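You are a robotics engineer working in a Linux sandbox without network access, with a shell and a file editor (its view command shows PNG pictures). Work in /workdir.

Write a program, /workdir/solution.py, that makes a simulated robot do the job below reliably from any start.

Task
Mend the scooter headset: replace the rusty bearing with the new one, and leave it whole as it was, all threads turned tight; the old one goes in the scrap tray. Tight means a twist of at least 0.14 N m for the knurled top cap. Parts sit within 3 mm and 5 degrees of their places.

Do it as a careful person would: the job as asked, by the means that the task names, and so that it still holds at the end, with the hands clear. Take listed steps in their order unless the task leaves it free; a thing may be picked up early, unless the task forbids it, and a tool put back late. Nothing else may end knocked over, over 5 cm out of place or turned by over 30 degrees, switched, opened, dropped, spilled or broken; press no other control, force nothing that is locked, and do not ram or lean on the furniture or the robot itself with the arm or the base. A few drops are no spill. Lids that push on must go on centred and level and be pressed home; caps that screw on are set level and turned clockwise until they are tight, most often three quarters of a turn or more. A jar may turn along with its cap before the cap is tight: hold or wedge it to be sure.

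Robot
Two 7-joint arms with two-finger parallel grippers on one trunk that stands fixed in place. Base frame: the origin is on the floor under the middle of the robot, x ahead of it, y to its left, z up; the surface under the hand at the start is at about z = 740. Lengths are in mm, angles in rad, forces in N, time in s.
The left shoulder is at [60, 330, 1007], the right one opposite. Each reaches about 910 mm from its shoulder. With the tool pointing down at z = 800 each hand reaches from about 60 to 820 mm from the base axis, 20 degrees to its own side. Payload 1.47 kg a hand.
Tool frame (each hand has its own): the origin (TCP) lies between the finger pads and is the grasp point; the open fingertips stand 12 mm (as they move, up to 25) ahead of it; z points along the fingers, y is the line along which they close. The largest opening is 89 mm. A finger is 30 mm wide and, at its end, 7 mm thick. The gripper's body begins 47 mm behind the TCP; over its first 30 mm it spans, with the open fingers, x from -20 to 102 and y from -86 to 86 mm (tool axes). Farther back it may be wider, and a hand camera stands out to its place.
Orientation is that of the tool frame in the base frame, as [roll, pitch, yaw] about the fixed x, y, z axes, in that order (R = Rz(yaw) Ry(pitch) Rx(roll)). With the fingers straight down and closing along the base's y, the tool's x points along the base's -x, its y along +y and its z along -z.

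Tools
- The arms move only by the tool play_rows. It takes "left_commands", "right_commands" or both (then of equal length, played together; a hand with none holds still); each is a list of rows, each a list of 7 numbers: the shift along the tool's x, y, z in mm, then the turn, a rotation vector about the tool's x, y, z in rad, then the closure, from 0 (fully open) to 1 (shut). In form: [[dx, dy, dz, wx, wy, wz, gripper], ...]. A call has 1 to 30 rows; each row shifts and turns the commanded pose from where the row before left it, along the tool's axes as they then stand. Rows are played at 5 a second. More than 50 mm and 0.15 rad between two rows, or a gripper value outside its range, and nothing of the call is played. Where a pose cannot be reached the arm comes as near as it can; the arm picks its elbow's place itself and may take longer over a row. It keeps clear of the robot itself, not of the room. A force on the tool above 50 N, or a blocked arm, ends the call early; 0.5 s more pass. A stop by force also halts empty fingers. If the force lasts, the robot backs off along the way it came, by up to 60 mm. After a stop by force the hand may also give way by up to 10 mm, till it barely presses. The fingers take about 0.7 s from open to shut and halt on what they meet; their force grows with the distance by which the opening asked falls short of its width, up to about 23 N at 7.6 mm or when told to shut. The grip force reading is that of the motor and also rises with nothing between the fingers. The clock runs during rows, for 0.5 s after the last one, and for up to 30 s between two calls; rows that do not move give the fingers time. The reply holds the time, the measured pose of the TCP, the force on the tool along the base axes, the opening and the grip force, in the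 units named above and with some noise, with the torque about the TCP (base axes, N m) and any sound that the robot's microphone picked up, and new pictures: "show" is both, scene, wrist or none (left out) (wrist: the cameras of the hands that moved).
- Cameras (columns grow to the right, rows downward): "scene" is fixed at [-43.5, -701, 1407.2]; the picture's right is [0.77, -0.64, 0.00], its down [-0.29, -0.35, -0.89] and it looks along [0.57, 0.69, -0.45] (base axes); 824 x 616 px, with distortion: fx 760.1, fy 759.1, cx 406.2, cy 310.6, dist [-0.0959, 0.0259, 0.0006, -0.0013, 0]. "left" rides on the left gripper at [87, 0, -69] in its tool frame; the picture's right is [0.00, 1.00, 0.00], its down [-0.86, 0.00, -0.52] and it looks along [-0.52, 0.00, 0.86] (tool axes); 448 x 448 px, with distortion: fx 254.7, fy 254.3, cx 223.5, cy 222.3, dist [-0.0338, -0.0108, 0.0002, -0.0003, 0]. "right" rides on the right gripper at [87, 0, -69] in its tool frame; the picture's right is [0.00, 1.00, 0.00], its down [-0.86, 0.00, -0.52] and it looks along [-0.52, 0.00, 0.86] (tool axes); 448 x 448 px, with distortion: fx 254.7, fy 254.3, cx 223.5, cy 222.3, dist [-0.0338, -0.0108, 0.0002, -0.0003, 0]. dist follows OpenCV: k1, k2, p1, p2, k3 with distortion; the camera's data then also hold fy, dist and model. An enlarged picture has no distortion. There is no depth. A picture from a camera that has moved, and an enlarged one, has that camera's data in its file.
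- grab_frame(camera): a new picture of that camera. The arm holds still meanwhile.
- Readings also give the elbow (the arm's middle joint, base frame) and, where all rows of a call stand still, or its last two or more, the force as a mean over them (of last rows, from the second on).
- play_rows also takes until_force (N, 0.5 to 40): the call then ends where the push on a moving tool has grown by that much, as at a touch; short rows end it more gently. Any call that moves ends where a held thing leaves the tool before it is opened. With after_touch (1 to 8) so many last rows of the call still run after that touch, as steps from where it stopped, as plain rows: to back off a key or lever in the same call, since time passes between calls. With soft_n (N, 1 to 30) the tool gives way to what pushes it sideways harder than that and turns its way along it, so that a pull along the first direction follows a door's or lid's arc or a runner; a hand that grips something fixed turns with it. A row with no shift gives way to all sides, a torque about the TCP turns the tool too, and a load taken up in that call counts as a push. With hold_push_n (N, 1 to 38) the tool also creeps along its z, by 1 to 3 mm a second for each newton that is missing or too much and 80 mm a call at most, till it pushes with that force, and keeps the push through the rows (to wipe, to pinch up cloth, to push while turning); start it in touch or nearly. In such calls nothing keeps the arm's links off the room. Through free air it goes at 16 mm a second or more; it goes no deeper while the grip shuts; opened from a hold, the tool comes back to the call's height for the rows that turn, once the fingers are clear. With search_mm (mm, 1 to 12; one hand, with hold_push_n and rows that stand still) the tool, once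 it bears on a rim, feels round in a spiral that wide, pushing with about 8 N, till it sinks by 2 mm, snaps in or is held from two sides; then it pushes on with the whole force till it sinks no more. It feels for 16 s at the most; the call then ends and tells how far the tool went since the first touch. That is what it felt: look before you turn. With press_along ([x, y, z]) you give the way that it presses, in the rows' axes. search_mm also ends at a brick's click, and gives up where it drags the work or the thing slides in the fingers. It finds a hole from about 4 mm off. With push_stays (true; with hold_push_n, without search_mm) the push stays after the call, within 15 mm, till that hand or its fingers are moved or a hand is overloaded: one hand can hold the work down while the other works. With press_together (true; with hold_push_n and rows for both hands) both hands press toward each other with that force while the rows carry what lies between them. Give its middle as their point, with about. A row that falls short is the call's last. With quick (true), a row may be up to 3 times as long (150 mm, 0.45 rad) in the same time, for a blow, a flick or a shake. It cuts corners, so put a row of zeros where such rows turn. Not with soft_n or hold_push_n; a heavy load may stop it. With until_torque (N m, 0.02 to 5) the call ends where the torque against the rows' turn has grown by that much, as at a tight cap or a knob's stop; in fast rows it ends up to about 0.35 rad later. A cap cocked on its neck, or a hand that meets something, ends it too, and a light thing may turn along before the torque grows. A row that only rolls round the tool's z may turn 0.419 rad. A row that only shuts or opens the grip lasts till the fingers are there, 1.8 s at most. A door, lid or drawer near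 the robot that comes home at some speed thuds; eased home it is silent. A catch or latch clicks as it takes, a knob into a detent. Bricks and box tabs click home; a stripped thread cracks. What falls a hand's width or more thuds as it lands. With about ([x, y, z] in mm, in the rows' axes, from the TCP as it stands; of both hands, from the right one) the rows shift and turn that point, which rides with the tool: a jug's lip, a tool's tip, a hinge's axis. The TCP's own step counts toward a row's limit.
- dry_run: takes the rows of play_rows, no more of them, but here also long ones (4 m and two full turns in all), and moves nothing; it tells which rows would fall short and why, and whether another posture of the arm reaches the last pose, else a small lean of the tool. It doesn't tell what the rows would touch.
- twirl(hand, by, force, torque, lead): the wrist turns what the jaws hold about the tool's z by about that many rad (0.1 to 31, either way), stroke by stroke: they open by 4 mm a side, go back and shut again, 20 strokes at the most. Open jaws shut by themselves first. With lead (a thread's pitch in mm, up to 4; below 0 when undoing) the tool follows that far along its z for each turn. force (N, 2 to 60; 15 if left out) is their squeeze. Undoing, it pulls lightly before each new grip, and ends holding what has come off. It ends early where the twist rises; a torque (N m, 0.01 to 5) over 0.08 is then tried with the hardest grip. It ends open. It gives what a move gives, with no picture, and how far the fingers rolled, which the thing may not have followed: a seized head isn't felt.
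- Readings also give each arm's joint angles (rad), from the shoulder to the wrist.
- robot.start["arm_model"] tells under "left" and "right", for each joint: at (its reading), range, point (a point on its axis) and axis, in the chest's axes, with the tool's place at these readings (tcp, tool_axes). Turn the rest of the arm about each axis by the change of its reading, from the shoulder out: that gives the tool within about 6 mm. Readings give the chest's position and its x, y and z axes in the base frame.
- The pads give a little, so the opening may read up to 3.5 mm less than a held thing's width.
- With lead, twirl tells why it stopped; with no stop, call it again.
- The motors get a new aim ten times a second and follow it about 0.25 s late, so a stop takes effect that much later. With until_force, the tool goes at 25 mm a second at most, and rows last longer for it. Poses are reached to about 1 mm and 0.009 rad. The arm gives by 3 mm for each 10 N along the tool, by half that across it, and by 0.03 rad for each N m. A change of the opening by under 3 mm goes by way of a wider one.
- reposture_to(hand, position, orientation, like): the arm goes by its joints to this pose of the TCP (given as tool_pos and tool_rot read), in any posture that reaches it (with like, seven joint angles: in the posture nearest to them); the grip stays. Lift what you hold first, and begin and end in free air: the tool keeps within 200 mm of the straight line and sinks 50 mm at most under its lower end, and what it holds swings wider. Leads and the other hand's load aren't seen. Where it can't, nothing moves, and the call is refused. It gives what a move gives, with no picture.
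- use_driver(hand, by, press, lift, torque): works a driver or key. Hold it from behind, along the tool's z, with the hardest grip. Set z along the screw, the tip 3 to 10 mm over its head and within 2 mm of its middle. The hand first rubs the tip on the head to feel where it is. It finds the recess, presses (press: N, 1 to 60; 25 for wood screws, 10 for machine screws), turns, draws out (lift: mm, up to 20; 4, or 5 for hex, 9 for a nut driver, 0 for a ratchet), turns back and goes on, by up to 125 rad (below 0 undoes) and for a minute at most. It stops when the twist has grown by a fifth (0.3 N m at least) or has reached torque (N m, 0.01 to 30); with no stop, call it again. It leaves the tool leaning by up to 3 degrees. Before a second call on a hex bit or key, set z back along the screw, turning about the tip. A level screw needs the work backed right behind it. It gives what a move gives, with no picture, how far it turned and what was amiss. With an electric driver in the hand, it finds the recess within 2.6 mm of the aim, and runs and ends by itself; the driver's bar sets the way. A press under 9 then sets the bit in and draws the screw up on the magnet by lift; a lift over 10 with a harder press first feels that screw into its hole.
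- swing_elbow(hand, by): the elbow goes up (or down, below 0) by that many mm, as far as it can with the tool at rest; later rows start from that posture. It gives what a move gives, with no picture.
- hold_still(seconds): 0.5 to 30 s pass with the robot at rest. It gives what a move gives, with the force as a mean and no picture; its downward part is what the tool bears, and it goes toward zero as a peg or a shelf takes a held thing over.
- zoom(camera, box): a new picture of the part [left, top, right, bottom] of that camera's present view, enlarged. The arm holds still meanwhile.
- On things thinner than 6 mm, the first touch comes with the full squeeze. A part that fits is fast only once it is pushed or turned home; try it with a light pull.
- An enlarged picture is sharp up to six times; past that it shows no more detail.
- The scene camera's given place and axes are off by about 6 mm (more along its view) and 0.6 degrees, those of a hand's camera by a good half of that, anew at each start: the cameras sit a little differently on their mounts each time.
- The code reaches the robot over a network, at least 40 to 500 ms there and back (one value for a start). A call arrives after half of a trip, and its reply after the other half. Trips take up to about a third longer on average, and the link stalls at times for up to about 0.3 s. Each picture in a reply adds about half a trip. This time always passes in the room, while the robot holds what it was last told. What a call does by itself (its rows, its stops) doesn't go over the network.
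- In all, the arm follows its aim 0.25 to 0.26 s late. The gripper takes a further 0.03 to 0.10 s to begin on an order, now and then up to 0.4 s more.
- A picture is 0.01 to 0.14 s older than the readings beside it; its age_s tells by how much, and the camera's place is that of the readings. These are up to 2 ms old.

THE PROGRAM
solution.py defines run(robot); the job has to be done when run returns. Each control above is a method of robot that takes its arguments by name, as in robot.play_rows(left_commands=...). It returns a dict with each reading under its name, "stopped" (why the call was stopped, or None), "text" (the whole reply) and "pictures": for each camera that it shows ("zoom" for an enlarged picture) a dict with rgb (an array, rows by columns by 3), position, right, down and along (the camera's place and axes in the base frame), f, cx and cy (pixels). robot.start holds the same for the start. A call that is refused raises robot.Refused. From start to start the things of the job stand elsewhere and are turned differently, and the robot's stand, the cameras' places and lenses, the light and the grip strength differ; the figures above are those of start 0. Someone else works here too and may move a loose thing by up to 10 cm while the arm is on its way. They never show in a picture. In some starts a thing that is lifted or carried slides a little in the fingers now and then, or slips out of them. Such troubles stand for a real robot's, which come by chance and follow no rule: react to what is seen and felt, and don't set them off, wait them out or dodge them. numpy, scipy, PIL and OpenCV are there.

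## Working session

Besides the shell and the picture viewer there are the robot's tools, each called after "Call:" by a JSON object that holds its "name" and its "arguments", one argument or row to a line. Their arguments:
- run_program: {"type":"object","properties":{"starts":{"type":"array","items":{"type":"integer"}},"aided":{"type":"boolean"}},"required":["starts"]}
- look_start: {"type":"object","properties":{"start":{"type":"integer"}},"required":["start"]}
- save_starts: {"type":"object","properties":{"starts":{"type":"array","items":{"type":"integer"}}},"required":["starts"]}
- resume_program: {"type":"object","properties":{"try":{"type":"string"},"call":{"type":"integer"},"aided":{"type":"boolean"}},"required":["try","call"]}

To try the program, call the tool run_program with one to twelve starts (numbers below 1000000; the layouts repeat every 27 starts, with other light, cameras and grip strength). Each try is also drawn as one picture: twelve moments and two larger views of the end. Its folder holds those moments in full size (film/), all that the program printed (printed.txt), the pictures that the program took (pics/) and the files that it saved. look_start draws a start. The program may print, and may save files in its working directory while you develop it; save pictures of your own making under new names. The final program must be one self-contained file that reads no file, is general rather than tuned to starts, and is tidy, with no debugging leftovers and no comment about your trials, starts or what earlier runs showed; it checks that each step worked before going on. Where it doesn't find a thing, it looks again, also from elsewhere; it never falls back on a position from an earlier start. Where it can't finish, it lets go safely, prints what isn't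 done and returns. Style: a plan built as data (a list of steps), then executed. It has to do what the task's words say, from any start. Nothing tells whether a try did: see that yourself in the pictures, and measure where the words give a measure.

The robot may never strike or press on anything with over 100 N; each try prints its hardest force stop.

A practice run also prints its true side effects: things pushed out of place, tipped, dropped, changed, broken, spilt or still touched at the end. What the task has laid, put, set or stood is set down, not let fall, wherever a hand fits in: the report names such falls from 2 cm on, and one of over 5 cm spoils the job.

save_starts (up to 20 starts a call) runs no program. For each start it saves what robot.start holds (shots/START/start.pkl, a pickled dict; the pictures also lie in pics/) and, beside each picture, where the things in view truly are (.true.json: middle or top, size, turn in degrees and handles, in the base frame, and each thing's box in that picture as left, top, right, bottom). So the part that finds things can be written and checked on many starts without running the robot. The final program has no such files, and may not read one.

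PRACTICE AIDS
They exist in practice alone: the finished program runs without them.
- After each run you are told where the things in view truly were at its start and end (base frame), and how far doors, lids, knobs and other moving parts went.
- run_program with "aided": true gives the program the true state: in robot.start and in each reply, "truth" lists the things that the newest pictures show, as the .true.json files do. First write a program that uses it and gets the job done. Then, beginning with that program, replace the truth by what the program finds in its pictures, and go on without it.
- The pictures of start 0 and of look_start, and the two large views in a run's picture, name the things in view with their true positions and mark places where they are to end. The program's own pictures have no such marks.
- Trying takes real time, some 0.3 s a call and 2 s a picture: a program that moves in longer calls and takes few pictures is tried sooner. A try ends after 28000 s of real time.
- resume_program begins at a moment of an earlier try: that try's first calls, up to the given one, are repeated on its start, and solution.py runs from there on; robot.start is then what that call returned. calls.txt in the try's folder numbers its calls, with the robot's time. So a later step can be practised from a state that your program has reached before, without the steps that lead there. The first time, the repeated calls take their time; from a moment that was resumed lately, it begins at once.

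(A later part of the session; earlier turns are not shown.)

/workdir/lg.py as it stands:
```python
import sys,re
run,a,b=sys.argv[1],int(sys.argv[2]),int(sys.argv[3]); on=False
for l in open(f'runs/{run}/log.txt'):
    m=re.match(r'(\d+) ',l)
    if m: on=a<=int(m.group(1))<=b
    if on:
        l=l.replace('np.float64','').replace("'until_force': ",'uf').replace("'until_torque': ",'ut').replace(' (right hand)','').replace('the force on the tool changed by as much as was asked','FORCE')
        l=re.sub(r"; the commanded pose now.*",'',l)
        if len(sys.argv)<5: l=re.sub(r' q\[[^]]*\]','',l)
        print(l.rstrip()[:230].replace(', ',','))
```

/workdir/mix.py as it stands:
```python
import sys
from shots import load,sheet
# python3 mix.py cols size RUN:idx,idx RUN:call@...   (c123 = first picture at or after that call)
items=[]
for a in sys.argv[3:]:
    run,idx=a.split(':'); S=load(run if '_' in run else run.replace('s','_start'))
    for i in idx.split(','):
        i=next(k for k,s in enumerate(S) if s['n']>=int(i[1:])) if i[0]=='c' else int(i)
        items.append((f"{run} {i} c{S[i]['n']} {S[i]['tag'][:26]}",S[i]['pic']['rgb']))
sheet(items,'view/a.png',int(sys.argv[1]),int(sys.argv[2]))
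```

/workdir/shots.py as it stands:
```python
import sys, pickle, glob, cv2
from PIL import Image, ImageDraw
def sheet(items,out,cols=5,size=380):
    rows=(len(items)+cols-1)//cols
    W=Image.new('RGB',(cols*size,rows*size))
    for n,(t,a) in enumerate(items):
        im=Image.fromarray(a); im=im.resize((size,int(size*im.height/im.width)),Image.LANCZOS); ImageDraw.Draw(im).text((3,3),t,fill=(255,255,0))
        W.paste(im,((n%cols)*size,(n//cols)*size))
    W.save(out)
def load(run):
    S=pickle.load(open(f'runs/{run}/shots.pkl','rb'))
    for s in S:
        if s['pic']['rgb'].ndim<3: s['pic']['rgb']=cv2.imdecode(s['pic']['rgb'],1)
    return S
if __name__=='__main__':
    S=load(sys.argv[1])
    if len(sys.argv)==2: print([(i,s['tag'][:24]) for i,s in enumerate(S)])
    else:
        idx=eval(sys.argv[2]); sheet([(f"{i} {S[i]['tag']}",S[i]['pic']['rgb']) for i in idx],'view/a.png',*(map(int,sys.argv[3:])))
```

View /workdir/runs/033_start138/film.png

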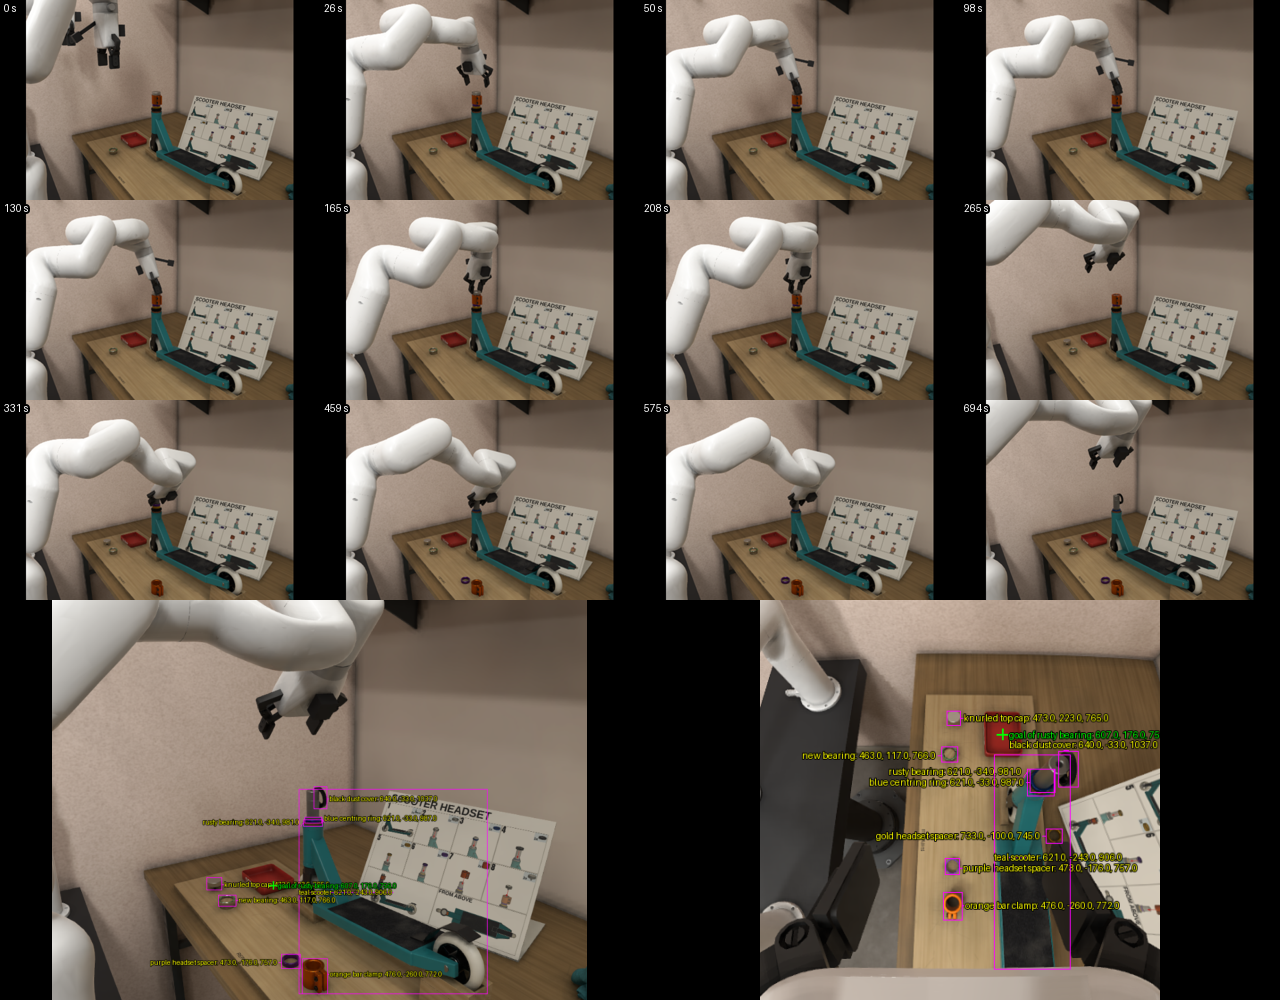

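```bash
cd /workdir; python3 lg.py 033_start138 170 262 | grep -v "DRY" | cut -c1-170
```

```text
170 t308.2 go<lay_down:bar 10  p[471.0,-263.5,830.3] h90.3 w39.8 F[-0.12,-0.14,-1.1] T0.0
      option (1,[40.0,45.0,-15.0,18.0],[473.0,-255.9,749.4],90,[-0.0,-0.0,-52.5],None) cpu 0.5
171 t311.3 lay_down:bar<put_aside:bar 20 {uf2.5} p[475.1,-263.1,798.3] h90.2 w39.8 F[-0.1,0.7,-0.4] T0.01 ["stopped in row 13: FORCE
172 t312.2 lay_down:bar<put_aside:bar 2  p[475.1,-263.1,798.3] h90.2 w39.8 F[-0.14,0.07,-0.05] T-0.03
173 t313.6 lay_down:bar<put_aside:bar 3  p[475.1,-263.1,798.3] h90.2 w57.6 F[0.07,-0.11,-0.34] T0.01
174 t315.4 lay_down:bar<put_aside:bar 6  p[473.5,-262.3,843.0] h90.2 w57.6 F[-0.09,-0.22,-0.07] T-0.04
175 t317.2 locate:bar<_told:bar 3  p[473.6,-262.3,843.0] h90.2 w88.4 F[0.04,-0.03,-0.1] T0.03
177 t319.0 go<inspect 5  p[474.1,-255.1,851.4] h90.7 w88.4 F[-0.09,-0.15,-0.08] T0.01
      option (16,[88.4,45.0,-15.0,0.0],[475.0,-256.7,831.9],90,[0.0,0.0,0.0],None) cpu 0.1
178 PIC 20 inspect<locate:bar
      spots bar clamp [476.2,-260.6,779.9]
      fit_circles [475.71,-256.14,790.97] d[-0.1,-0.2,-0.9] share 0.95
      make_out bar clamp [475.7,-256.1,771.9] axis[0.0,0.0,1.0] lugs[0.0,-1.0,0.0] sure True
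    locate 174-178 bar clamp wall -365 tilt 0/0 sure True; miss [0.7,4.9,-0.1]
179 t321.2 pull_off:purple<take:purple 3  p[474.1,-255.1,851.3] h90.6 w53.5 F[-0.03,-0.16,-0.17] T-0.02
181 t325.3 go<look_at_headset:purple 16  p[624.8,-87.7,1114.5] h90.4 w53.5 F[0.2,0.16,-0.01] T0.0
182 PIC 21 look_at_headset:purple<pull_off:purple
      fit_circles [621.49,-34.75,1056.88] d[-0.1,0.1,-0.0] share 0.83
184 t327.3 go<pull_off:purple 6  p[621.6,-43.2,1110.3] h90.4 w53.5 F[0.04,-0.03,-0.37] T0.02
185 t331.2 close_on:purple<pull_off:purple 10 {uf7} p[621.1,-43.6,1036.4] h90.4 w53.5 F[0.02,0.14,-0.45] T0.02
186 t332.4 close_on:purple<pull_off:purple 3  p[621.7,-40.7,1037.2] h90.4 w53.5 F[0.0,0.13,-0.33] T-0.02
187 t333.6 close_on:purple<pull_off:purple 3  p[621.0,-41.8,1037.5] h90.4 w53.5 F[-0.04,0.03,0.1] T-0.02
188 t334.7 close_on:purple<pull_off:purple 3  p[621.1,-41.7,1037.5] h90.4 w53.5 F[0.14,-0.07,-0.01] T0.0
189 t336.3 close_on:purple<pull_off:purple 3  p[621.7,-41.1,1037.6] h90.3 w35.3 F[-0.24,-0.05,-0.13] T0.01
190 t339.9 lift_off:purple<pull_off:purple 15 {uf8} p[621.3,-41.8,1099.3] h90.2 w35.3 F[0.12,-0.4,0.16] T0.0
192 t343.8 go<put_aside:purple 16  p[573.7,192.1,860.3] h60.2 w35.3 F[0.05,0.12,-0.57] T0.0
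      option (30,[35.4,45.0,-15.0,18.0],[580.9,199.4,832.8],60,[0.0,0.0,0.0],None) cpu 0.0
193 t345.2 put_aside:purple 3  p[573.7,192.1,860.4] h60.2 w53.2 F[0.0,-0.17,-0.09] T-0.01
  DROP call 193 purple spacer
!!! dropped
194 t346.4 recover 3  p[573.7,192.1,860.5] h60.2 w53.2 F[0.04,0.23,-0.07] T0.0
195 t347.6 recover:purple 3  p[573.7,192.1,860.5] h60.2 w53.2 F[-0.05,0.16,0.06] T0.04
196 t349.9 recover:purple 9 {uf10} p[577.8,193.6,890.4] h60.2 w53.2 F[-0.24,0.19,0.24] T0.02
198 t354.0 go<look_at_headset:purple 17  p[622.1,-92.6,1115.6] h90.1 w53.2 F[-0.18,-0.2,0.07] T-0.02
199 PIC 22 look_at_headset:purple<note_loss:purple
      fit_circles [621.68,-34.82,1056.89] d[0.2,-0.1,-0.0] share 0.80
      fit_circles [621.68,-34.82,1056.89] d[0.0,-0.0,-0.0] share 0.80
      spots purple spacer
200 t355.6 locate:purple<_told:purple 3  p[622.1,-92.6,1115.6] h90.1 w88.7 F[0.03,0.13,0.02] T-0.03
202 t360.2 go<inspect 19  p[573.9,199.6,823.2] h60.4 w88.7 F[-0.02,0.18,-0.19] T-0.01
      option (25,[88.7,45.0,-15.0,0.0],[576.9,197.8,805.6],60,[0.0,0.0,0.0],None) cpu 0.1
203 PIC 23 inspect<locate:purple
      spots purple spacer [578.9,196.8,765.6]
      fit_circles [578.51,197.18,763.63] d[-0.4,0.4,-2.0] share 0.71
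      make_out purple spacer [578.5,197.3,760.7] axis[0.0,0.0,1.0] lugsFalse sure True
    locate 199-203 purple spacer wall 24 tilt 0/0 sure True; miss [0.5,-0.7,-0.3]
204 t362.4 draw_from_wall:purple<pick_up:purple 3  p[573.9,199.7,823.5] h60.5 w2.0 F[0.2,-0.01,-0.05] T0.02
206 t364.5 go<draw_from_wall:purple 7  p[579.5,190.3,830.0] h79.8 w2.0 F[-0.11,0.07,0.1] T0.0
      option (28,[2.0,45.0,-15.0,0.0],[578.5,197.3,758.4],80,[-0.0,-0.0,-45.0],None) cpu 0.0
207 t367.3 draw_from_wall:purple<pick_up:purple 7 {uf5} p[577.7,189.9,785.7] h79.8 w2.0 F[0.24,0.06,-0.55] T-0.02
208 t370.3 draw_from_wall:purple<pick_up:purple 12 {uf6} p[602.3,160.9,787.1] h80.4 w2.0 F[0.1,0.35,-0.01] T0.01 ['the right wrist leant on something,up to 18 N']
209 t372.0 draw_from_wall:purple<pick_up:purple 6  p[604.6,156.9,829.5] h80.2 w2.0 F[0.01,-0.24,-0.1] T-0.01 ['the right wrist leant on something,up to 25 N']
210 t373.8 locate:purple<_told:purple 3  p[605.2,157.7,830.8] h80.3 w88.7 F[0.07,-0.24,0.2] T-0.03 ['the right wrist leant on something,up to 11 N']
212 t378.4 go<inspect 19  p[603.1,171.5,825.3] h60.2 w88.7 F[-0.12,0.01,-0.45] T-0.01 ['the right wrist leant on something,up to 9 N','heard: thud']
      option (25,[88.7,45.0,-15.0,0.0],[598.8,172.9,805.6],60,[0.0,0.0,0.0],None) cpu 0.1
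213 PIC 24 inspect<locate:purple
      spots purple spacer [603.8,168.9,765.6]
      fit_circles [603.29,169.11,763.36] d[-0.5,0.2,-2.2] share 0.67
      make_out purple spacer [603.4,169.3,760.7] axis[0.0,0.0,1.0] lugsFalse sure True
    locate 209-213 purple spacer wall 49 tilt 0/0 sure True; miss [0.4,-0.7,-0.3]
215 t384.4 go<pick_up:purple 24  p[594.9,169.1,821.2] h9.9 w88.7 F[0.0,0.2,-0.31] T0.02
      option (24,[35.4,45.0,-15.0,18.0],[603.4,169.3,757.7],10,[-0.0,-0.0,-35.0],None) cpu 0.2
216 t385.9 pick_up:purple<take:purple 3  p[594.9,169.1,821.3] h9.9 w52.7 F[0.12,0.04,0.0] T0.03
217 t388.4 close_on:purple<pick_up:purple 6 {uf7} p[597.6,168.5,785.7] h9.9 w52.7 F[0.1,-0.14,0.01] T-0.03
218 t389.6 close_on:purple<pick_up:purple 3  p[597.2,167.7,786.2] h10.0 w52.7 F[-0.25,0.1,0.02] T-0.04
219 t390.8 close_on:purple<pick_up:purple 3  p[597.1,167.9,784.9] h9.9 w52.7 F[-0.24,0.32,0.1] T0.02
220 t391.9 close_on:purple<pick_up:purple 3  p[597.9,167.2,784.6] h9.9 w52.7 F[-0.09,0.19,0.26] T0.05
221 t393.5 close_on:purple<pick_up:purple 3  p[598.3,167.5,786.1] h10.4 w35.2 F[0.1,-0.26,1.3] T0.01
222 t396.1 pick_up:purple<take:purple 10 {uf12} p[597.2,168.0,820.3] h10.3 w35.2 F[-0.21,0.24,-0.24] T0.01
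223 PIC 25 see_in_hand:purple<take:purple
      fit_circles [602.68,168.2,799.3] d[-0.9,-1.1,-1.0] share 0.67
225 t403.2 go<lay_down:purple 28  p[470.9,-184.5,828.4] h90.3 w35.2 F[0.43,0.0,-0.76] T-0.02
      option (7,[35.4,45.0,-15.0,18.0],[472.6,-175.8,749.7],90,[-0.0,-0.0,-52.2],None) cpu 0.5
226 t407.2 lay_down:purple<put_aside:purple 19 {uf2.5} p[473.4,-180.1,783.0] h90.3 w35.2 F[0.3,0.2,0.0] T-0.02 ["stopped in row 17: FORCE
227 t408.2 lay_down:purple<put_aside:purple 2  p[473.4,-180.1,783.2] h90.3 w35.2 F[-0.01,0.12,-0.13] T0.02
228 t409.6 lay_down:purple<put_aside:purple 3  p[473.5,-180.0,783.3] h90.2 w53.2 F[-0.32,-0.1,-0.1] T0.02
229 t411.3 lay_down:purple<put_aside:purple 6  p[473.1,-179.9,829.1] h90.2 w53.2 F[-0.04,-0.26,0.03] T0.0
231 t415.2 ease_arm<locate:purple 16  p[514.9,-82.3,1192.0] h90.5 w53.2 F[-0.11,0.38,-0.03] T-0.01
232 t417.0 ease_arm<locate:purple reposture_to  p[512.2,-81.9,1194.3] h90.5 w53.2 F[-0.9,-0.4,-1.3] T0.0
233 t418.0 ease_arm<locate:purple 2  p[512.1,-82.2,1195.1] h90.4 w53.2 F[0.25,0.09,0.11] T-0.02
234 t419.6 locate:purple<_told:purple 3  p[512.1,-82.2,1195.1] h90.5 w88.7 F[-0.08,-0.05,-0.13] T0.01
236 t423.6 go<inspect 16  p[473.0,-171.5,818.0] h90.5 w88.7 F[0.45,0.15,-0.17] T0.01
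      option (16,[88.7,45.0,-15.0,0.0],[473.5,-173.4,801.6],90,[0.0,0.0,0.0],None) cpu 0.1
237 PIC 26 inspect<locate:purple
      spots purple spacer [474.5,-176.4,761.6]
      fit_circles [474.47,-177.0,760.73] d[-0.0,-0.6,-0.9] share 0.76
      make_out purple spacer [474.5,-176.9,756.7] axis[0.0,0.0,1.0] lugsFalse sure True
    locate 229-237 purple spacer wall -289 tilt 0/0 sure True; miss [0.5,-0.9,-0.3]
238 t425.4 pull_off:gold<take:gold 3  p[472.9,-171.5,818.1] h90.5 w52.7 F[-0.01,0.1,-0.14] T0.0
240 t429.3 go<look_at_headset:gold 16  p[622.4,-90.4,1118.9] h90.3 w52.7 F[0.13,0.22,-0.06] T0.01
241 PIC 27 look_at_headset:gold<pull_off:gold
      fit_circles [621.29,-36.19,1056.89] d[-0.4,-1.4,0.0] share 0.17
      fit_circles [622.92,-48.33,1056.89] d[1.2,-13.5,-0.0] share 0.28
243 t431.5 go<pull_off:gold 6  p[621.4,-41.9,1107.6] h90.2 w52.7 F[0.03,-0.25,0.02] T0.01
244 t435.7 close_on:gold<pull_off:gold 10 {uf7} p[622.6,-43.3,1025.6] h90.2 w52.7 F[0.38,-0.1,-0.14] T0.03
245 t436.9 close_on:gold<pull_off:gold 3  p[621.7,-42.6,1028.1] h90.2 w52.7 F[0.27,-0.28,-0.32] T-0.04
246 t438.0 close_on:gold<pull_off:gold 3  p[621.6,-41.7,1028.4] h90.7 w52.7 F[-0.01,-0.01,-0.08] T0.03
247 t444.0 close_on:gold<pull_off:gold 3  p[622.3,-41.9,1029.2] h90.8 w38.6 F[1.69,-1.01,2.21] T0.04
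248 t445.4 pull_off:gold<take:gold 3  p[621.8,-42.1,1028.4] h90.8 w53.1 F[0.14,-0.25,0.28] T-0.03
249 t446.6 close_on:gold<pull_off:gold 3 {uf7} p[621.3,-40.8,1029.4] h90.3 w53.1 F[-0.17,0.27,0.4] T0.02
250 t447.8 close_on:gold<pull_off:gold 3  p[621.3,-42.1,1029.3] h90.3 w53.1 F[0.16,0.04,0.04] T-0.02
251 t449.0 close_on:gold<pull_off:gold 3  p[620.8,-41.4,1029.2] h90.3 w53.1 F[0.05,0.0,-0.24] T0.02
252 t450.2 close_on:gold<pull_off:gold 3  p[622.3,-40.8,1030.2] h90.3 w53.1 F[-0.29,0.34,-0.08] T0.0
253 t456.1 close_on:gold<pull_off:gold 3  p[623.2,-41.4,1031.3] h90.2 w38.2 F[1.83,0.34,2.39] T-0.01
254 t457.5 pull_off:gold<take:gold 3  p[622.6,-41.0,1029.8] h90.6 w53.3 F[0.37,0.2,0.45] T-0.03
255 t458.7 close_on:gold<pull_off:gold 3 {uf7} p[622.6,-40.8,1027.9] h90.6 w53.3 F[0.1,0.09,-0.14] T0.0
256 t459.9 close_on:gold<pull_off:gold 3  p[621.3,-41.3,1027.3] h90.0 w53.3 F[-0.13,-0.08,-0.22] T0.03
257 t465.9 close_on:gold<pull_off:gold 3  p[621.8,-41.6,1028.1] h90.1 w38.3 F[1.34,-0.67,2.38] T0.01
258 t467.3 pull_off:gold<take:gold 3  p[621.0,-40.9,1026.8] h90.1 w53.0 F[0.25,-0.13,0.58] T-0.02
!!! the fingers did not close on the gold spacer
259 t468.5 recover 3  p[621.0,-40.9,1026.9] h90.1 w53.0 F[-0.02,-0.18,0.29] T0.0
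260 t469.9 leave_headset<recover 3  p[621.0,-40.9,1026.9] h90.1 w65.8 F[0.19,0.05,0.26] T0.01
261 t471.9 leave_headset<recover 7  p[620.2,-39.5,1113.2] h90.1 w65.8 F[-0.15,-0.13,0.25] T-0.02
262 t473.2 pull_off:gold<take:gold 3  p[620.2,-39.4,1113.1] h90.1 w53.0 F[-0.14,0.03,-0.03] T0.01
```

```bash
cd /workdir && grep -c "leant on" runs/02[3-9]*/log.txt runs/03*/log.txt | grep -v ":0"; grep -h "leant on" runs/027*/log.txt runs/03*/log.txt | sed 's/ q\[[^]]*\]//' | cut -c1-200 | head -20; echo; grep -h -o "\['[a-z][^0-9']*" runs/027*/log.txt runs/03*/log.txt | sort | uniq -c | sort -rn | head -20
```

```text
runs/024_start104/log.txt:14
runs/024_start108/log.txt:1
runs/032_start133/log.txt:1
runs/033_start138/log.txt:4
209 t445.5 draw_from_wall:purple<pick_up:purple 11 {'until_force': 6} p[310.6, 60.7, 784.4] h140.0 w2.8 F[-0.04, 0.03, 0.26] T0.0 ['the right wrist leant on something, up to 5 N', 'head pan, tilt: [0.
208 t370.3 draw_from_wall:purple<pick_up:purple 12 {'until_force': 6} p[602.3, 160.9, 787.1] h80.4 w2.0 F[0.1, 0.35, -0.01] T0.01 ['the right wrist leant on something, up to 18 N']
209 t372.0 draw_from_wall:purple<pick_up:purple 6  p[604.6, 156.9, 829.5] h80.2 w2.0 F[0.01, -0.24, -0.1] T-0.01 ['the right wrist leant on something, up to 25 N']
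210 t373.8 locate:purple<_told:purple 3  p[605.2, 157.7, 830.8] h80.3 w88.7 F[0.07, -0.24, 0.2] T-0.03 ['the right wrist leant on something, up to 11 N']
212 t378.4 go<inspect 19  p[603.1, 171.5, 825.3] h60.2 w88.7 F[-0.12, 0.01, -0.45] T-0.01 ['the right wrist leant on something, up to 9 N', 'heard: thud']

    439 ['head pan, tilt: [
     31 ['stopped in row 
     23 ['heard: thud
      5 ['the right wrist leant on something, up to 
      1 ['heard: thud, thud
```

View /workdir/runs/033_start135/film.png

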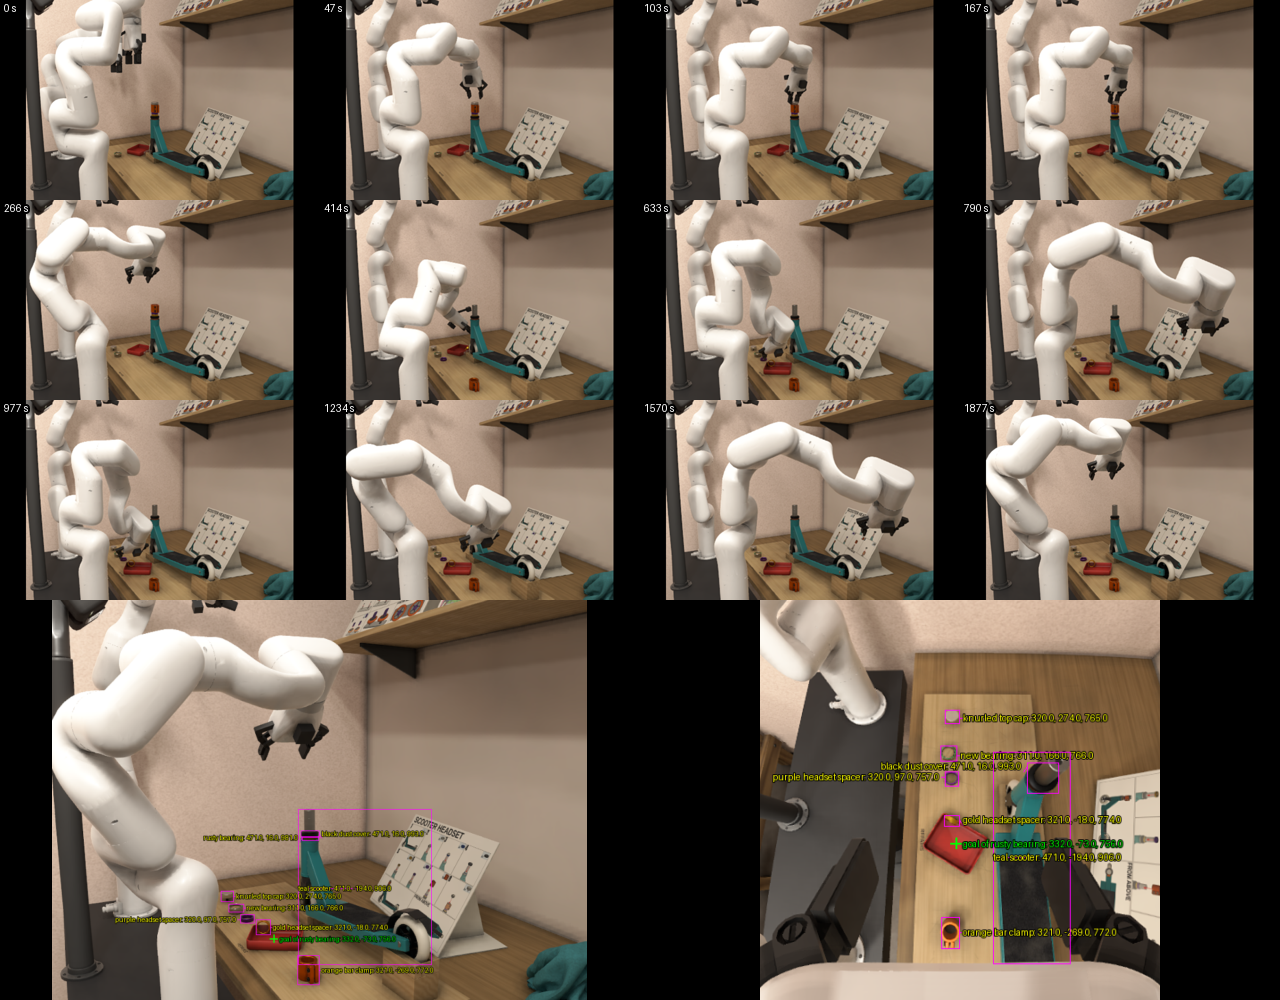

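```bash
cd /workdir && head -c 1500 runs/033_start135/printed.txt; a=$(grep "DROP.*gold" runs/033_start135/log.txt | awk '{print $3}'); python3 lg.py 033_start135 $((a+6)) $((a+58)) | grep -v "DRY\|spots" | cut -c1-160
```

```text
  DROP call 209 gold spacer
  ! call 209 t397.2 put_aside:gold: dropped
    locate 215-219 gold spacer wall 15 tilt 90/50 sure False; miss [1.6,-2.7,1.5]
    locate 227-234 gold spacer wall 11 tilt 90/66 sure False; miss [0.1,-2.3,-0.5]
    locate 242-253 gold spacer wall 11 tilt 90/65 sure False; miss [0.6,-2.1,-0.5]
    locate 259-267 gold spacer wall 11 tilt 90/65 sure False; miss [-0.6,-2.4,-0.5]
    locate 283-291 gold spacer wall -140 tilt 90/90 sure False; miss [-0.8,-2.5,-4.5]
    locate 297-301 gold spacer wall -142 tilt 90/90 sure False; miss [-0.7,-3.1,-4.5]
    locate 309-320 gold spacer wall -143 tilt 90/90 sure False; miss [-0.4,-2.8,-4.5]
    locate 327-338 gold spacer wall -142 tilt 90/90 sure False; miss [-0.7,-2.2,-4.5]
    locate 344-348 gold spacer wall -142 tilt 90/90 sure False; miss [-0.8,-2.5,-4.5]
  ! call 407 t828.8 locate:gold<_told:gold: the gold spacer is not to be found
    truth [322.0, -12.0, 774.0]
    locate 409-425 gold spacer wall -142 tilt 90/90 sure False; miss [-0.8,-2.4,-4.5]
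    locate 431-435 gold spacer wall -143 tilt 90/90 sure False; miss [-0.5,-2.5,-4.5]
    locate 443-454 gold spacer wall -144 tilt 90/90 sure False; miss [-0.8,-2.8,-4.5]
    locate 461-472 gold spacer wall -144 tilt 90/90 sure False; miss [-0.7,-3.1,-4.5]
    locate 478-482 gold spacer wall -144 tilt 90/90 sure False; miss [-0.9,-3.0,-4.5]
  ! call 541 t1089.0 locate:gold<_told:gold: the gold spacer is not to be found
    truth [321.0, -13.0, 774.0]
    locate 54215 PIC 24 look_at_headset:gold<note_loss:gold
      fit_circles [469.71,14.4,1056.76] d[-0.4,-0.0,-0.0] share 0.81
      fit_circles [469.71,14.4,1056.76] d[-0.0,-0.0,-0.0] share 0.81
216 t408.3 locate:gold<_told:gold 3  p[469.5,-41.9,1113.0] h90.0 w88.9 F[-0.03,0.08,0.04] T0.0
218 t413.5 go<inspect 21  p[497.4,159.8,885.2] h0.2 w88.9 F[-0.09,-0.11,-0.54] T0.01
      option (67,[88.9,45.0,-15.0,0.0],[495.2,160.4,865.5],0,[0.0,0.0,0.0],None) cpu 0.1
219 PIC 25 inspect<locate:gold
      make_out gold spacer [495.6,155.3,773.5] axis[-1.0,0.0,0.0] lugsFalse sure False
    locate 215-219 gold spacer wall 15 tilt 90/50 sure False; miss [1.6,-2.7,1.5]
221 t416.7 go<pick_up:gold 10  p[478.4,167.6,818.2] h-32.5 w88.9 F[0.07,0.13,-0.31] T-0.04
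      option (647,[35.5,60.0,0.0,10.0],[495.6,155.3,770.7],-33,[-0.0,-0.0,-35.0],60) cpu 0.1
222 t418.4 pick_up:gold<take:gold 3  p[478.4,167.5,818.2] h-32.4 w45.3 F[-0.15,-0.19,0.15] T0.01
223 t420.9 close_on:gold<pick_up:gold 6 {uf7} p[477.0,166.6,783.8] h-32.9 w45.3 F[-1.04,0.6,2.76] T-0.06
224 t422.1 close_on:gold<pick_up:gold 3  p[477.4,166.3,783.1] h-32.6 w45.3 F[-1.43,1.07,2.37] T-0.05
225 t423.8 close_on:gold<pick_up:gold 3  p[477.6,165.5,782.5] h-32.6 w4.0 F[-0.34,0.43,0.35] T0.01
226 t425.5 pick_up:gold<take:gold 3  p[477.5,165.6,782.6] h-32.6 w45.1 F[0.09,0.13,-0.05] T0.0
227 t427.2 pick_up:gold<take:gold 5  p[477.6,167.1,817.1] h-32.7 w45.1 F[0.1,-0.15,0.06] T-0.02
228 t429.0 locate:gold<_told:gold 3  p[478.1,166.8,817.1] h-32.7 w89.0 F[-0.19,0.23,-0.05] T0.02
230 t432.0 go<inspect 10  p[497.0,155.1,885.3] h0.3 w89.0 F[-0.08,-0.12,-0.02] T-0.07
      option (67,[89.0,45.0,-15.0,0.0],[495.6,155.3,865.5],0,[0.0,0.0,0.0],None) cpu 0.1
231 PIC 26 inspect<locate:gold
      make_out gold spacer [510.4,160.1,773.5] axis[-0.8,0.6,0.0] lugsFalse sure False
233 t434.7 go<inspect 5 {uf10} p[512.6,160.5,884.5] h0.3 w89.0 F[0.17,0.19,-0.19] T-0.01
      option (67,[89.0,45.0,-15.0,0.0],[510.4,160.1,865.5],0,[0.0,0.0,0.0],None) cpu 0.1
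234 PIC 27 inspect<locate:gold
      make_out gold spacer [510.1,159.7,773.5] axis[-0.8,0.6,0.0] lugsFalse sure False
    locate 227-234 gold spacer wall 11 tilt 90/66 sure False; miss [0.1,-2.3,-0.5]
236 t459.4 go<pick_up:gold 30 {uf10} p[508.1,164.6,827.0] h110.1 w89.0 F[-0.47,0.11,-0.11] T0.01
      option (573,[35.5,-15.0,0.0,18.0],[510.1,159.7,768.5],110,[-0.0,-0.0,-35.0],-15) cpu 0.8
237 t461.1 pick_up:gold<take:gold 3  p[508.1,164.6,827.1] h110.1 w53.8 F[0.33,0.18,-0.22] T0.03
238 t463.6 close_on:gold<pick_up:gold 6 {uf7} p[507.5,166.2,791.9] h110.0 w53.8 F[0.23,0.06,-0.04] T0.0
239 t464.8 close_on:gold<pick_up:gold 3  p[508.3,165.6,791.8] h110.0 w53.8 F[-0.09,-0.24,0.15] T0.0
240 t466.3 close_on:gold<pick_up:gold 3  p[508.5,165.9,792.6] h110.4 w41.8 F[0.37,-0.52,1.26] T0.01
241 t467.8 pick_up:gold<take:gold 3  p[508.3,166.0,792.2] h110.4 w53.7 F[0.15,-0.02,0.34] T-0.01
242 t469.5 pick_up:gold<take:gold 5  p[508.0,165.5,826.8] h109.9 w53.7 F[-0.03,-0.16,0.58] T0.01
244 t476.4 ease_arm<locate:gold 30  p[513.4,160.5,884.5] h0.4 w53.7 F[-0.9,0.6,-0.1] T0.01
245 t477.2 ease_arm<locate:gold 1  p[513.2,160.4,884.3] h0.5 w53.7 F[-0.35,0.27,0.01] T-0.01
247 t482.7 ease_arm<locate:gold 23  p[359.3,-34.0,1195.6] h90.2 w53.7 F[-0.48,0.31,-0.14] T0.01
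248 t484.1 ease_arm<locate:gold reposture_to  p[359.9,-32.8,1194.6] h90.2 w53.7 F[-0.1,0.2,-0.6] T-0.01
249 t485.1 ease_arm<locate:gold 2  p[359.9,-33.0,1194.7] h90.2 w53.7 F[-0.28,0.13,-0.35] T0.05
250 t486.8 locate:gold<_told:gold 3  p[359.9,-33.0,1194.7] h90.2 w88.4 F[0.0,-0.02,0.04] T0.01
252 t510.6 go<inspect 23 {uf10} p[510.0,159.8,883.5] h0.3 w88.4 F[0.23,0.13,-0.2] T0.0
      option (67,[88.4,45.0,-15.0,0.0],[510.1,159.7,865.5],0,[0.0,0.0,0.0],None) cpu 0.1
253 PIC 28 inspect<locate:gold
      make_out gold spacer [507.6,157.9,773.5] axis[-0.7,0.7,0.0] lugsFalse sure False
    locate 242-253 gold spacer wall 11 tilt 90/65 sure False; miss [0.6,-2.1,-0.5]
255 t513.8 go<pick_up:gold 7  p[491.2,161.6,820.4] h-11.4 w88.4 F[-0.14,0.05,-0.32] T0.01
      option (593,[35.5,45.0,0.0,18.0],[507.6,157.9,768.5],-12,[-0.0,-0.0,-35.0],45) cpu 0.6
256 t515.4 pick_up:gold<take:gold 3  p[491.2,161.5,820.5] h-11.4 w53.7 F[-0.03,-0.07,-0.02] T-0.01
257 t517.4 close_on:gold<pick_up:gold 6 {uf7} p[491.2,161.7,803.2] h-11.5 w53.7 F[0.1,0.0,0.8] T0.01 ["stopped in row 4: FORCE
258 t518.4 close_on:gold<pick_up:gold 2  p[491.1,161.7,803.2] h-11.4 w53.7 F[-0.2,-0.09,1.77] T0.0
259 t519.9 pick_up:gold<take:gold 4  p[491.6,160.2,819.7] h-11.5 w53.7 F[-0.16,0.08,0.26] T0.0
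261 t526.0 ease_arm<locate:gold 26  p[360.6,-31.6,1196.9] h90.1 w53.7 F[-0.23,-0.3,-0.11] T0.03
262 t527.1 ease_arm<locate:gold reposture_to  p[359.9,-32.6,1194.9] h90.1 w53.7 F[0.0,0.4,0.0] T0.04
263 t528.1 ease_arm<locate:gold 2  p[360.0,-32.5,1194.9] h90.1 w53.7 F[0.06,-0.01,0.34] T-0.01
264 t529.8 locate:gold<_told:gold 3  p[360.0,-32.5,1194.9] h90.1 w88.2 F[-0.32,-0.12,0.25] T-0.01
266 t535.5 go<inspect 23  p[510.0,157.4,885.0] h0.4 w88.2 F[-0.07,0.39,-0.35] T0.0
      option (67,[88.2,45.0,-15.0,0.0],[507.6,157.9,865.5],0,[0.0,0.0,0.0],None) cpu 0.1
267 PIC 29 inspect<locate:gold
      make_out gold spacer [507.4,157.6,773.5] axis[-0.8,0.6,0.0] lugsFalse sure False
    locate 259-267 gold spacer wall 11 tilt 90/65 sure False; miss [-0.6,-2.4,-0.5]
```

```bash
cd /workdir && python3 lg.py 033_start135 268 306 | grep -v "DRY\|spots" | cut -c1-160; python3 mix.py 4 330 033s135:25,27,29,30,31,32,33,34
```

```text
269 t539.5 go<pick_up:gold 12  p[498.1,156.6,828.4] h19.8 w88.2 F[-0.07,0.34,-0.1] T0.02
      option (571,[26.1,20.0,0.0,18.0],[507.4,157.6,768.5],20,[-0.0,-0.0,-35.0],20) cpu 0.4
270 t541.1 pick_up:gold<take:gold 3  p[498.1,156.6,828.6] h19.8 w44.3 F[-0.01,0.01,0.04] T-0.02
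271 t543.7 close_on:gold<pick_up:gold 6 {uf7} p[500.3,154.2,793.8] h19.9 w44.7 F[-0.81,-0.32,3.94] T0.04
272 t545.0 close_on:gold<pick_up:gold 3  p[500.1,156.3,793.7] h20.0 w45.3 F[-1.33,-0.21,5.32] T-0.01
273 t546.2 close_on:gold<pick_up:gold 3  p[500.1,155.6,793.7] h19.5 w45.0 F[0.1,0.31,5.68] T0.01
274 t547.5 close_on:gold<pick_up:gold 3  p[500.3,155.2,793.5] h19.6 w45.5 F[-0.68,0.91,7.44] T0.02
275 t553.6 close_on:gold<pick_up:gold 3  p[499.3,152.2,788.0] h19.8 w13.0 F[1.39,-0.79,2.83] T0.0
276 t556.2 pick_up:gold<take:gold 10 {uf12} p[499.2,153.1,821.7] h19.8 w13.0 F[-0.33,-0.33,-0.82] T-0.02
278 t563.7 go<lay_down:gold 30  p[327.0,-11.1,864.5] h150.2 w13.0 F[0.2,-0.5,-1.0] T0.03
279 t565.0 go<lay_down:gold 3  p[326.7,-10.7,825.4] h150.2 w13.0 F[0.14,0.5,-1.22] T-0.02
      option (3,[26.1,20.0,0.0,18.0],[319.8,-6.3,755.4],150,[-0.0,-0.0,-46.3],None) cpu 0.5
280 t568.5 lay_down:gold<pick_up:gold 18 {uf2.5} p[327.4,-10.8,788.3] h150.2 w13.0 F[-0.2,-0.4,-0.6] T-0.02 ["stopped in row 14: FORCE
281 t569.6 lay_down:gold<pick_up:gold 2  p[327.5,-10.8,788.4] h150.2 w13.0 F[-0.07,-0.15,-0.03] T-0.02
282 t571.1 lay_down:gold<pick_up:gold 3  p[327.5,-10.8,788.4] h150.2 w31.1 F[0.28,-0.01,0.05] T-0.02
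283 t573.0 lay_down:gold<pick_up:gold 6  p[327.6,-11.7,833.9] h150.2 w31.1 F[0.14,0.44,0.09] T-0.02
285 t578.2 ease_arm<locate:gold 22  p[360.0,-33.4,1193.8] h90.5 w31.1 F[-0.18,-0.13,0.08] T-0.03
286 t582.3 ease_arm<locate:gold reposture_to  p[359.6,-32.6,1194.4] h90.2 w31.1 F[0.2,0.1,-0.5] T-0.04
287 t583.4 ease_arm<locate:gold 2  p[360.0,-32.8,1194.4] h90.2 w31.1 F[0.31,-0.09,-0.07] T0.0
288 t585.0 locate:gold<_told:gold 3  p[360.0,-32.8,1194.4] h90.2 w88.9 F[-0.25,-0.21,-0.1] T0.02
290 t589.0 go<inspect 15  p[319.2,-4.9,820.8] h90.2 w88.9 F[-0.11,0.0,-0.57] T0.02
      option (16,[88.9,45.0,-15.0,0.0],[320.1,-6.6,801.5],90,[0.0,0.0,0.0],None) cpu 0.1
291 PIC 30 inspect<locate:gold
      make_out gold spacer [320.2,-11.5,769.5] axis[0.5,0.9,0.0] lugsFalse sure False
    locate 283-291 gold spacer wall -140 tilt 90/90 sure False; miss [-0.8,-2.5,-4.5]
293 t593.3 go<pick_up:gold 15  p[327.3,-1.7,820.6] h60.6 w88.9 F[-0.08,-0.1,0.04] T-0.02
      option (171,[35.4,-30.0,0.0,18.0],[320.2,-11.5,764.5],60,[-0.0,-0.0,-35.0],60) cpu 0.1
294 t594.9 pick_up:gold<take:gold 3  p[327.3,-1.8,820.6] h60.1 w53.7 F[-0.19,0.09,-0.03] T0.0
295 t596.9 close_on:gold<pick_up:gold 6 {uf7} p[326.0,-0.2,801.8] h60.4 w43.8 F[-1.1,1.8,2.3] T-0.02 ["stopped in row 4: FORCE
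296 t598.0 close_on:gold<pick_up:gold 2  p[326.8,-0.6,800.5] h60.4 w52.9 F[0.0,0.24,0.27] T0.05
297 t599.4 pick_up:gold<take:gold 4  p[325.7,-1.1,820.4] h60.5 w52.9 F[0.08,0.19,0.02] T0.02
298 t601.1 locate:gold<_told:gold 3  p[325.8,-1.1,820.4] h60.5 w88.9 F[0.2,-0.13,0.08] T0.02
300 t605.1 go<inspect 15  p[320.2,-8.9,821.5] h90.0 w88.9 F[0.12,-0.25,-0.68] T0.01
      option (16,[88.9,45.0,-15.0,0.0],[320.2,-11.5,801.5],90,[0.0,0.0,0.0],None) cpu 0.1
301 PIC 31 inspect<locate:gold
      make_out gold spacer [321.3,-14.1,769.5] axis[0.5,0.9,0.0] lugsFalse sure False
    locate 297-301 gold spacer wall -142 tilt 90/90 sure False; miss [-0.7,-3.1,-4.5]
304 t612.6 go<pick_up:gold 30  p[319.7,-2.7,1099.0] h-82.3 w88.9 F[-0.1,0.5,0.0] T0.01
305 t616.3 go<pick_up:gold 15  p[331.0,-0.4,816.7] h238.6 w88.9 F[-0.38,-0.15,-0.22] T0.01
      option (233,[35.4,45.0,0.0,18.0],[321.3,-14.1,764.5],-121,[-0.0,-0.0,-35.0],-45) cpu 0.2
306 t618.0 pick_up:gold<take:gold 3  p[331.0,-0.4,816.8] h238.6 w52.6 F[-0.07,0.12,0.09] T-0.01
```

View /workdir/view/a.png

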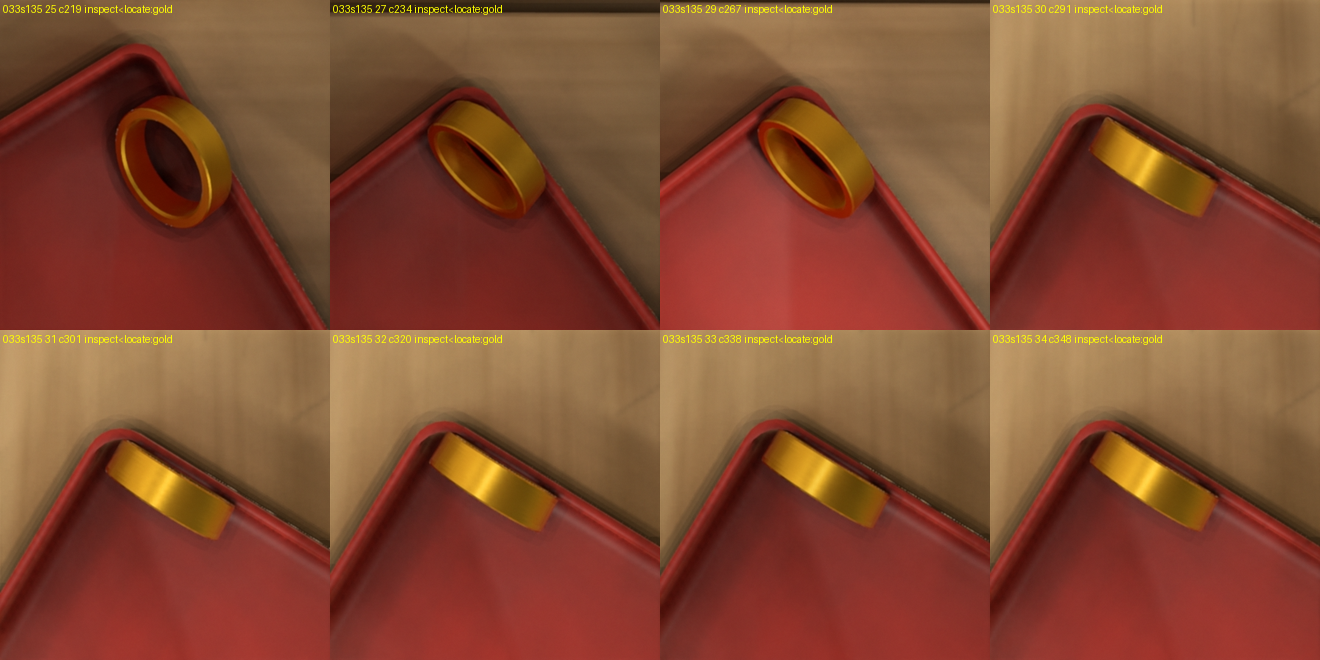

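```bash
cd /workdir
for r in 134 137 132 317 136; do echo "== $r"; grep -v "DRY\|spots\|option\|PIC\|fit_circ\|make_out\|tray_corn" runs/033_start$r/log.txt | awk '/DROP.*rusty/{print prev2; print prev; f=1} f&&/thud|scrap:rusty |pick_up:rusty<take/{print} {prev2=prev; prev=$0}' | sed 's/ q\[[^]]*\]//; s/, /,/g; s/the force on the tool.*/FORCE/' | cut -c1-135 | sed 's/ F\[[^]]*\] T[-0-9.]*//' | head -14; done
```

```text
== 134
370 t705.7 go<scrap:rusty 16  p[498.3,139.8,927.3] h29.9 w41.6 
371 t707.1 scrap:rusty 3  p[498.3,139.9,927.6] h29.9 w59.4 ['heard: thud']
397 t748.1 pick_up:rusty<take:rusty 3  p[480.2,172.0,821.0] h20.0 w59.6 
402 t757.4 pick_up:rusty<take:rusty 10 {'until_force': 12} p[479.8,171.2,822.9] h20.0 w41.1 
405 t760.0 go<scrap:rusty 6  p[476.2,170.6,867.4] h20.1 w41.1 
408 t762.5 scrap:rusty 4  p[474.8,176.1,818.6] h20.1 w41.1 
409 t765.5 scrap:rusty 15 {'until_force': 2.5} p[475.1,178.0,787.9] h20.2 w41.1 ["stopped in row 12 (right hand
410 t766.7 scrap:rusty 2  p[474.4,177.0,788.0] h20.2 w41.1 
411 t768.2 scrap:rusty 3  p[474.4,177.0,788.1] h20.2 w53.2 
412 t770.5 scrap:rusty 8  p[473.9,176.8,874.4] h20.2 w53.2 
== 137
371 t644.5 go<scrap:rusty 17  p[498.4,182.3,894.8] h30.3 w41.5 
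372 t645.9 scrap:rusty 3  p[498.4,182.3,894.8] h30.3 w59.8 ['heard: thud']
395 t681.1 pick_up:rusty<take:rusty 3  p[459.5,156.2,822.8] h10.2 w60.0 
399 t688.6 pick_up:rusty<take:rusty 10 {'until_force': 12} p[459.6,155.9,822.4] h9.7 w41.5 
402 t690.8 go<scrap:rusty 6  p[460.0,154.9,867.9] h10.2 w41.5 
405 t692.6 scrap:rusty 4  p[460.9,158.2,815.8] h9.7 w41.5 
406 t695.6 scrap:rusty 14 {'until_force': 2.5} p[462.0,158.7,787.5] h9.7 w41.5 ["stopped in row 12 (right hand): 
407 t696.6 scrap:rusty 2  p[461.2,159.1,787.6] h9.7 w41.5 
408 t697.9 scrap:rusty 3  p[461.2,159.1,787.6] h9.7 w53.7 
409 t700.1 scrap:rusty 8  p[461.9,159.4,872.9] h9.7 w53.7 
== 132
348 t602.8 go<scrap:rusty 14  p[435.9,-63.7,857.4] h90.0 w41.7 
349 t604.2 scrap:rusty 3  p[435.9,-63.7,857.5] h90.0 w59.5 
376 t653.2 pick_up:rusty<take:rusty 3  p[411.1,-28.5,822.8] h9.9 w59.5 
382 t663.2 pick_up:rusty<take:rusty 10 {'until_force': 12} p[412.9,-30.4,821.7] h9.9 w41.0 
385 t669.6 go<scrap:rusty 27  p[423.6,-37.2,867.1] h90.1 w41.0 
388 t671.4 scrap:rusty 4  p[416.3,-37.6,818.1] h89.6 w41.0 
389 t674.5 scrap:rusty 15 {'until_force': 2.5} p[416.5,-35.9,787.2] h90.2 w41.0 ["stopped in row 12 (right hand
390 t675.5 scrap:rusty 2  p[416.5,-35.9,787.2] h90.2 w41.0 
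391 t676.8 scrap:rusty 3  p[416.5,-35.9,787.2] h90.2 w52.7 
392 t679.0 scrap:rusty 8  p[417.3,-36.6,872.7] h90.2 w52.9 
440 t745.7 go<bring:centring 16  p[440.5,88.8,1113.3] h89.0 w0.1 ['heard: thud','stopped in row 10 (right hand):
== 317
396 t734.0 go<scrap:rusty 14  p[571.0,92.2,867.7] h59.8 w41.8 
397 t735.5 scrap:rusty 3  p[570.9,92.3,867.9] h59.8 w60.0 ['heard: thud']
420 t780.5 pick_up:rusty<take:rusty 3  p[577.2,131.5,822.6] h-9.9 w59.5 
426 t791.2 pick_up:rusty<take:rusty 10 {'until_force': 12} p[575.2,131.4,822.6] h-10.1 w41.6 
429 t798.0 go<scrap:rusty 27  p[577.0,128.4,865.9] h69.8 w41.6 
432 t800.4 scrap:rusty 4  p[581.0,134.6,818.4] h70.0 w41.6 
433 t803.6 scrap:rusty 15 {'until_force': 2.5} p[583.1,133.5,788.0] h70.0 w41.6 ["stopped in row 13 (right hand): 
434 t804.6 scrap:rusty 2  p[582.9,133.6,788.0] h70.0 w41.6 
435 t806.1 scrap:rusty 3  p[583.0,133.6,788.0] h70.0 w53.4 
436 t808.4 scrap:rusty 8  p[581.6,133.4,873.0] h70.0 w53.4 
== 136
339 t619.8 go<scrap:rusty 14  p[494.4,152.5,882.7] h59.9 w41.8 
340 t621.2 scrap:rusty 3  p[494.6,152.3,882.6] h59.9 w59.6 ['heard: thud']
363 t658.1 pick_up:rusty<take:rusty 3  p[473.4,124.2,822.4] h-19.8 w59.5 
369 t668.2 pick_up:rusty<take:rusty 10 {'until_force': 12} p[473.0,122.9,821.6] h-19.8 w41.6 
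372 t671.0 go<scrap:rusty 7  p[471.3,122.0,868.0] h-10.3 w41.6 
375 t673.1 scrap:rusty 4  p[472.2,124.4,817.5] h-9.7 w41.6 
376 t676.3 scrap:rusty 15 {'until_force': 2.5} p[476.8,125.5,787.5] h-10.3 w41.6 ["stopped in row 13 (right hand): 
377 t677.3 scrap:rusty 2  p[476.1,124.4,787.5] h-10.1 w41.6 
378 t678.7 scrap:rusty 3  p[476.2,124.5,787.5] h-10.1 w53.2 
379 t681.0 scrap:rusty 8  p[476.9,124.8,872.3] h-10.1 w53.2 
```

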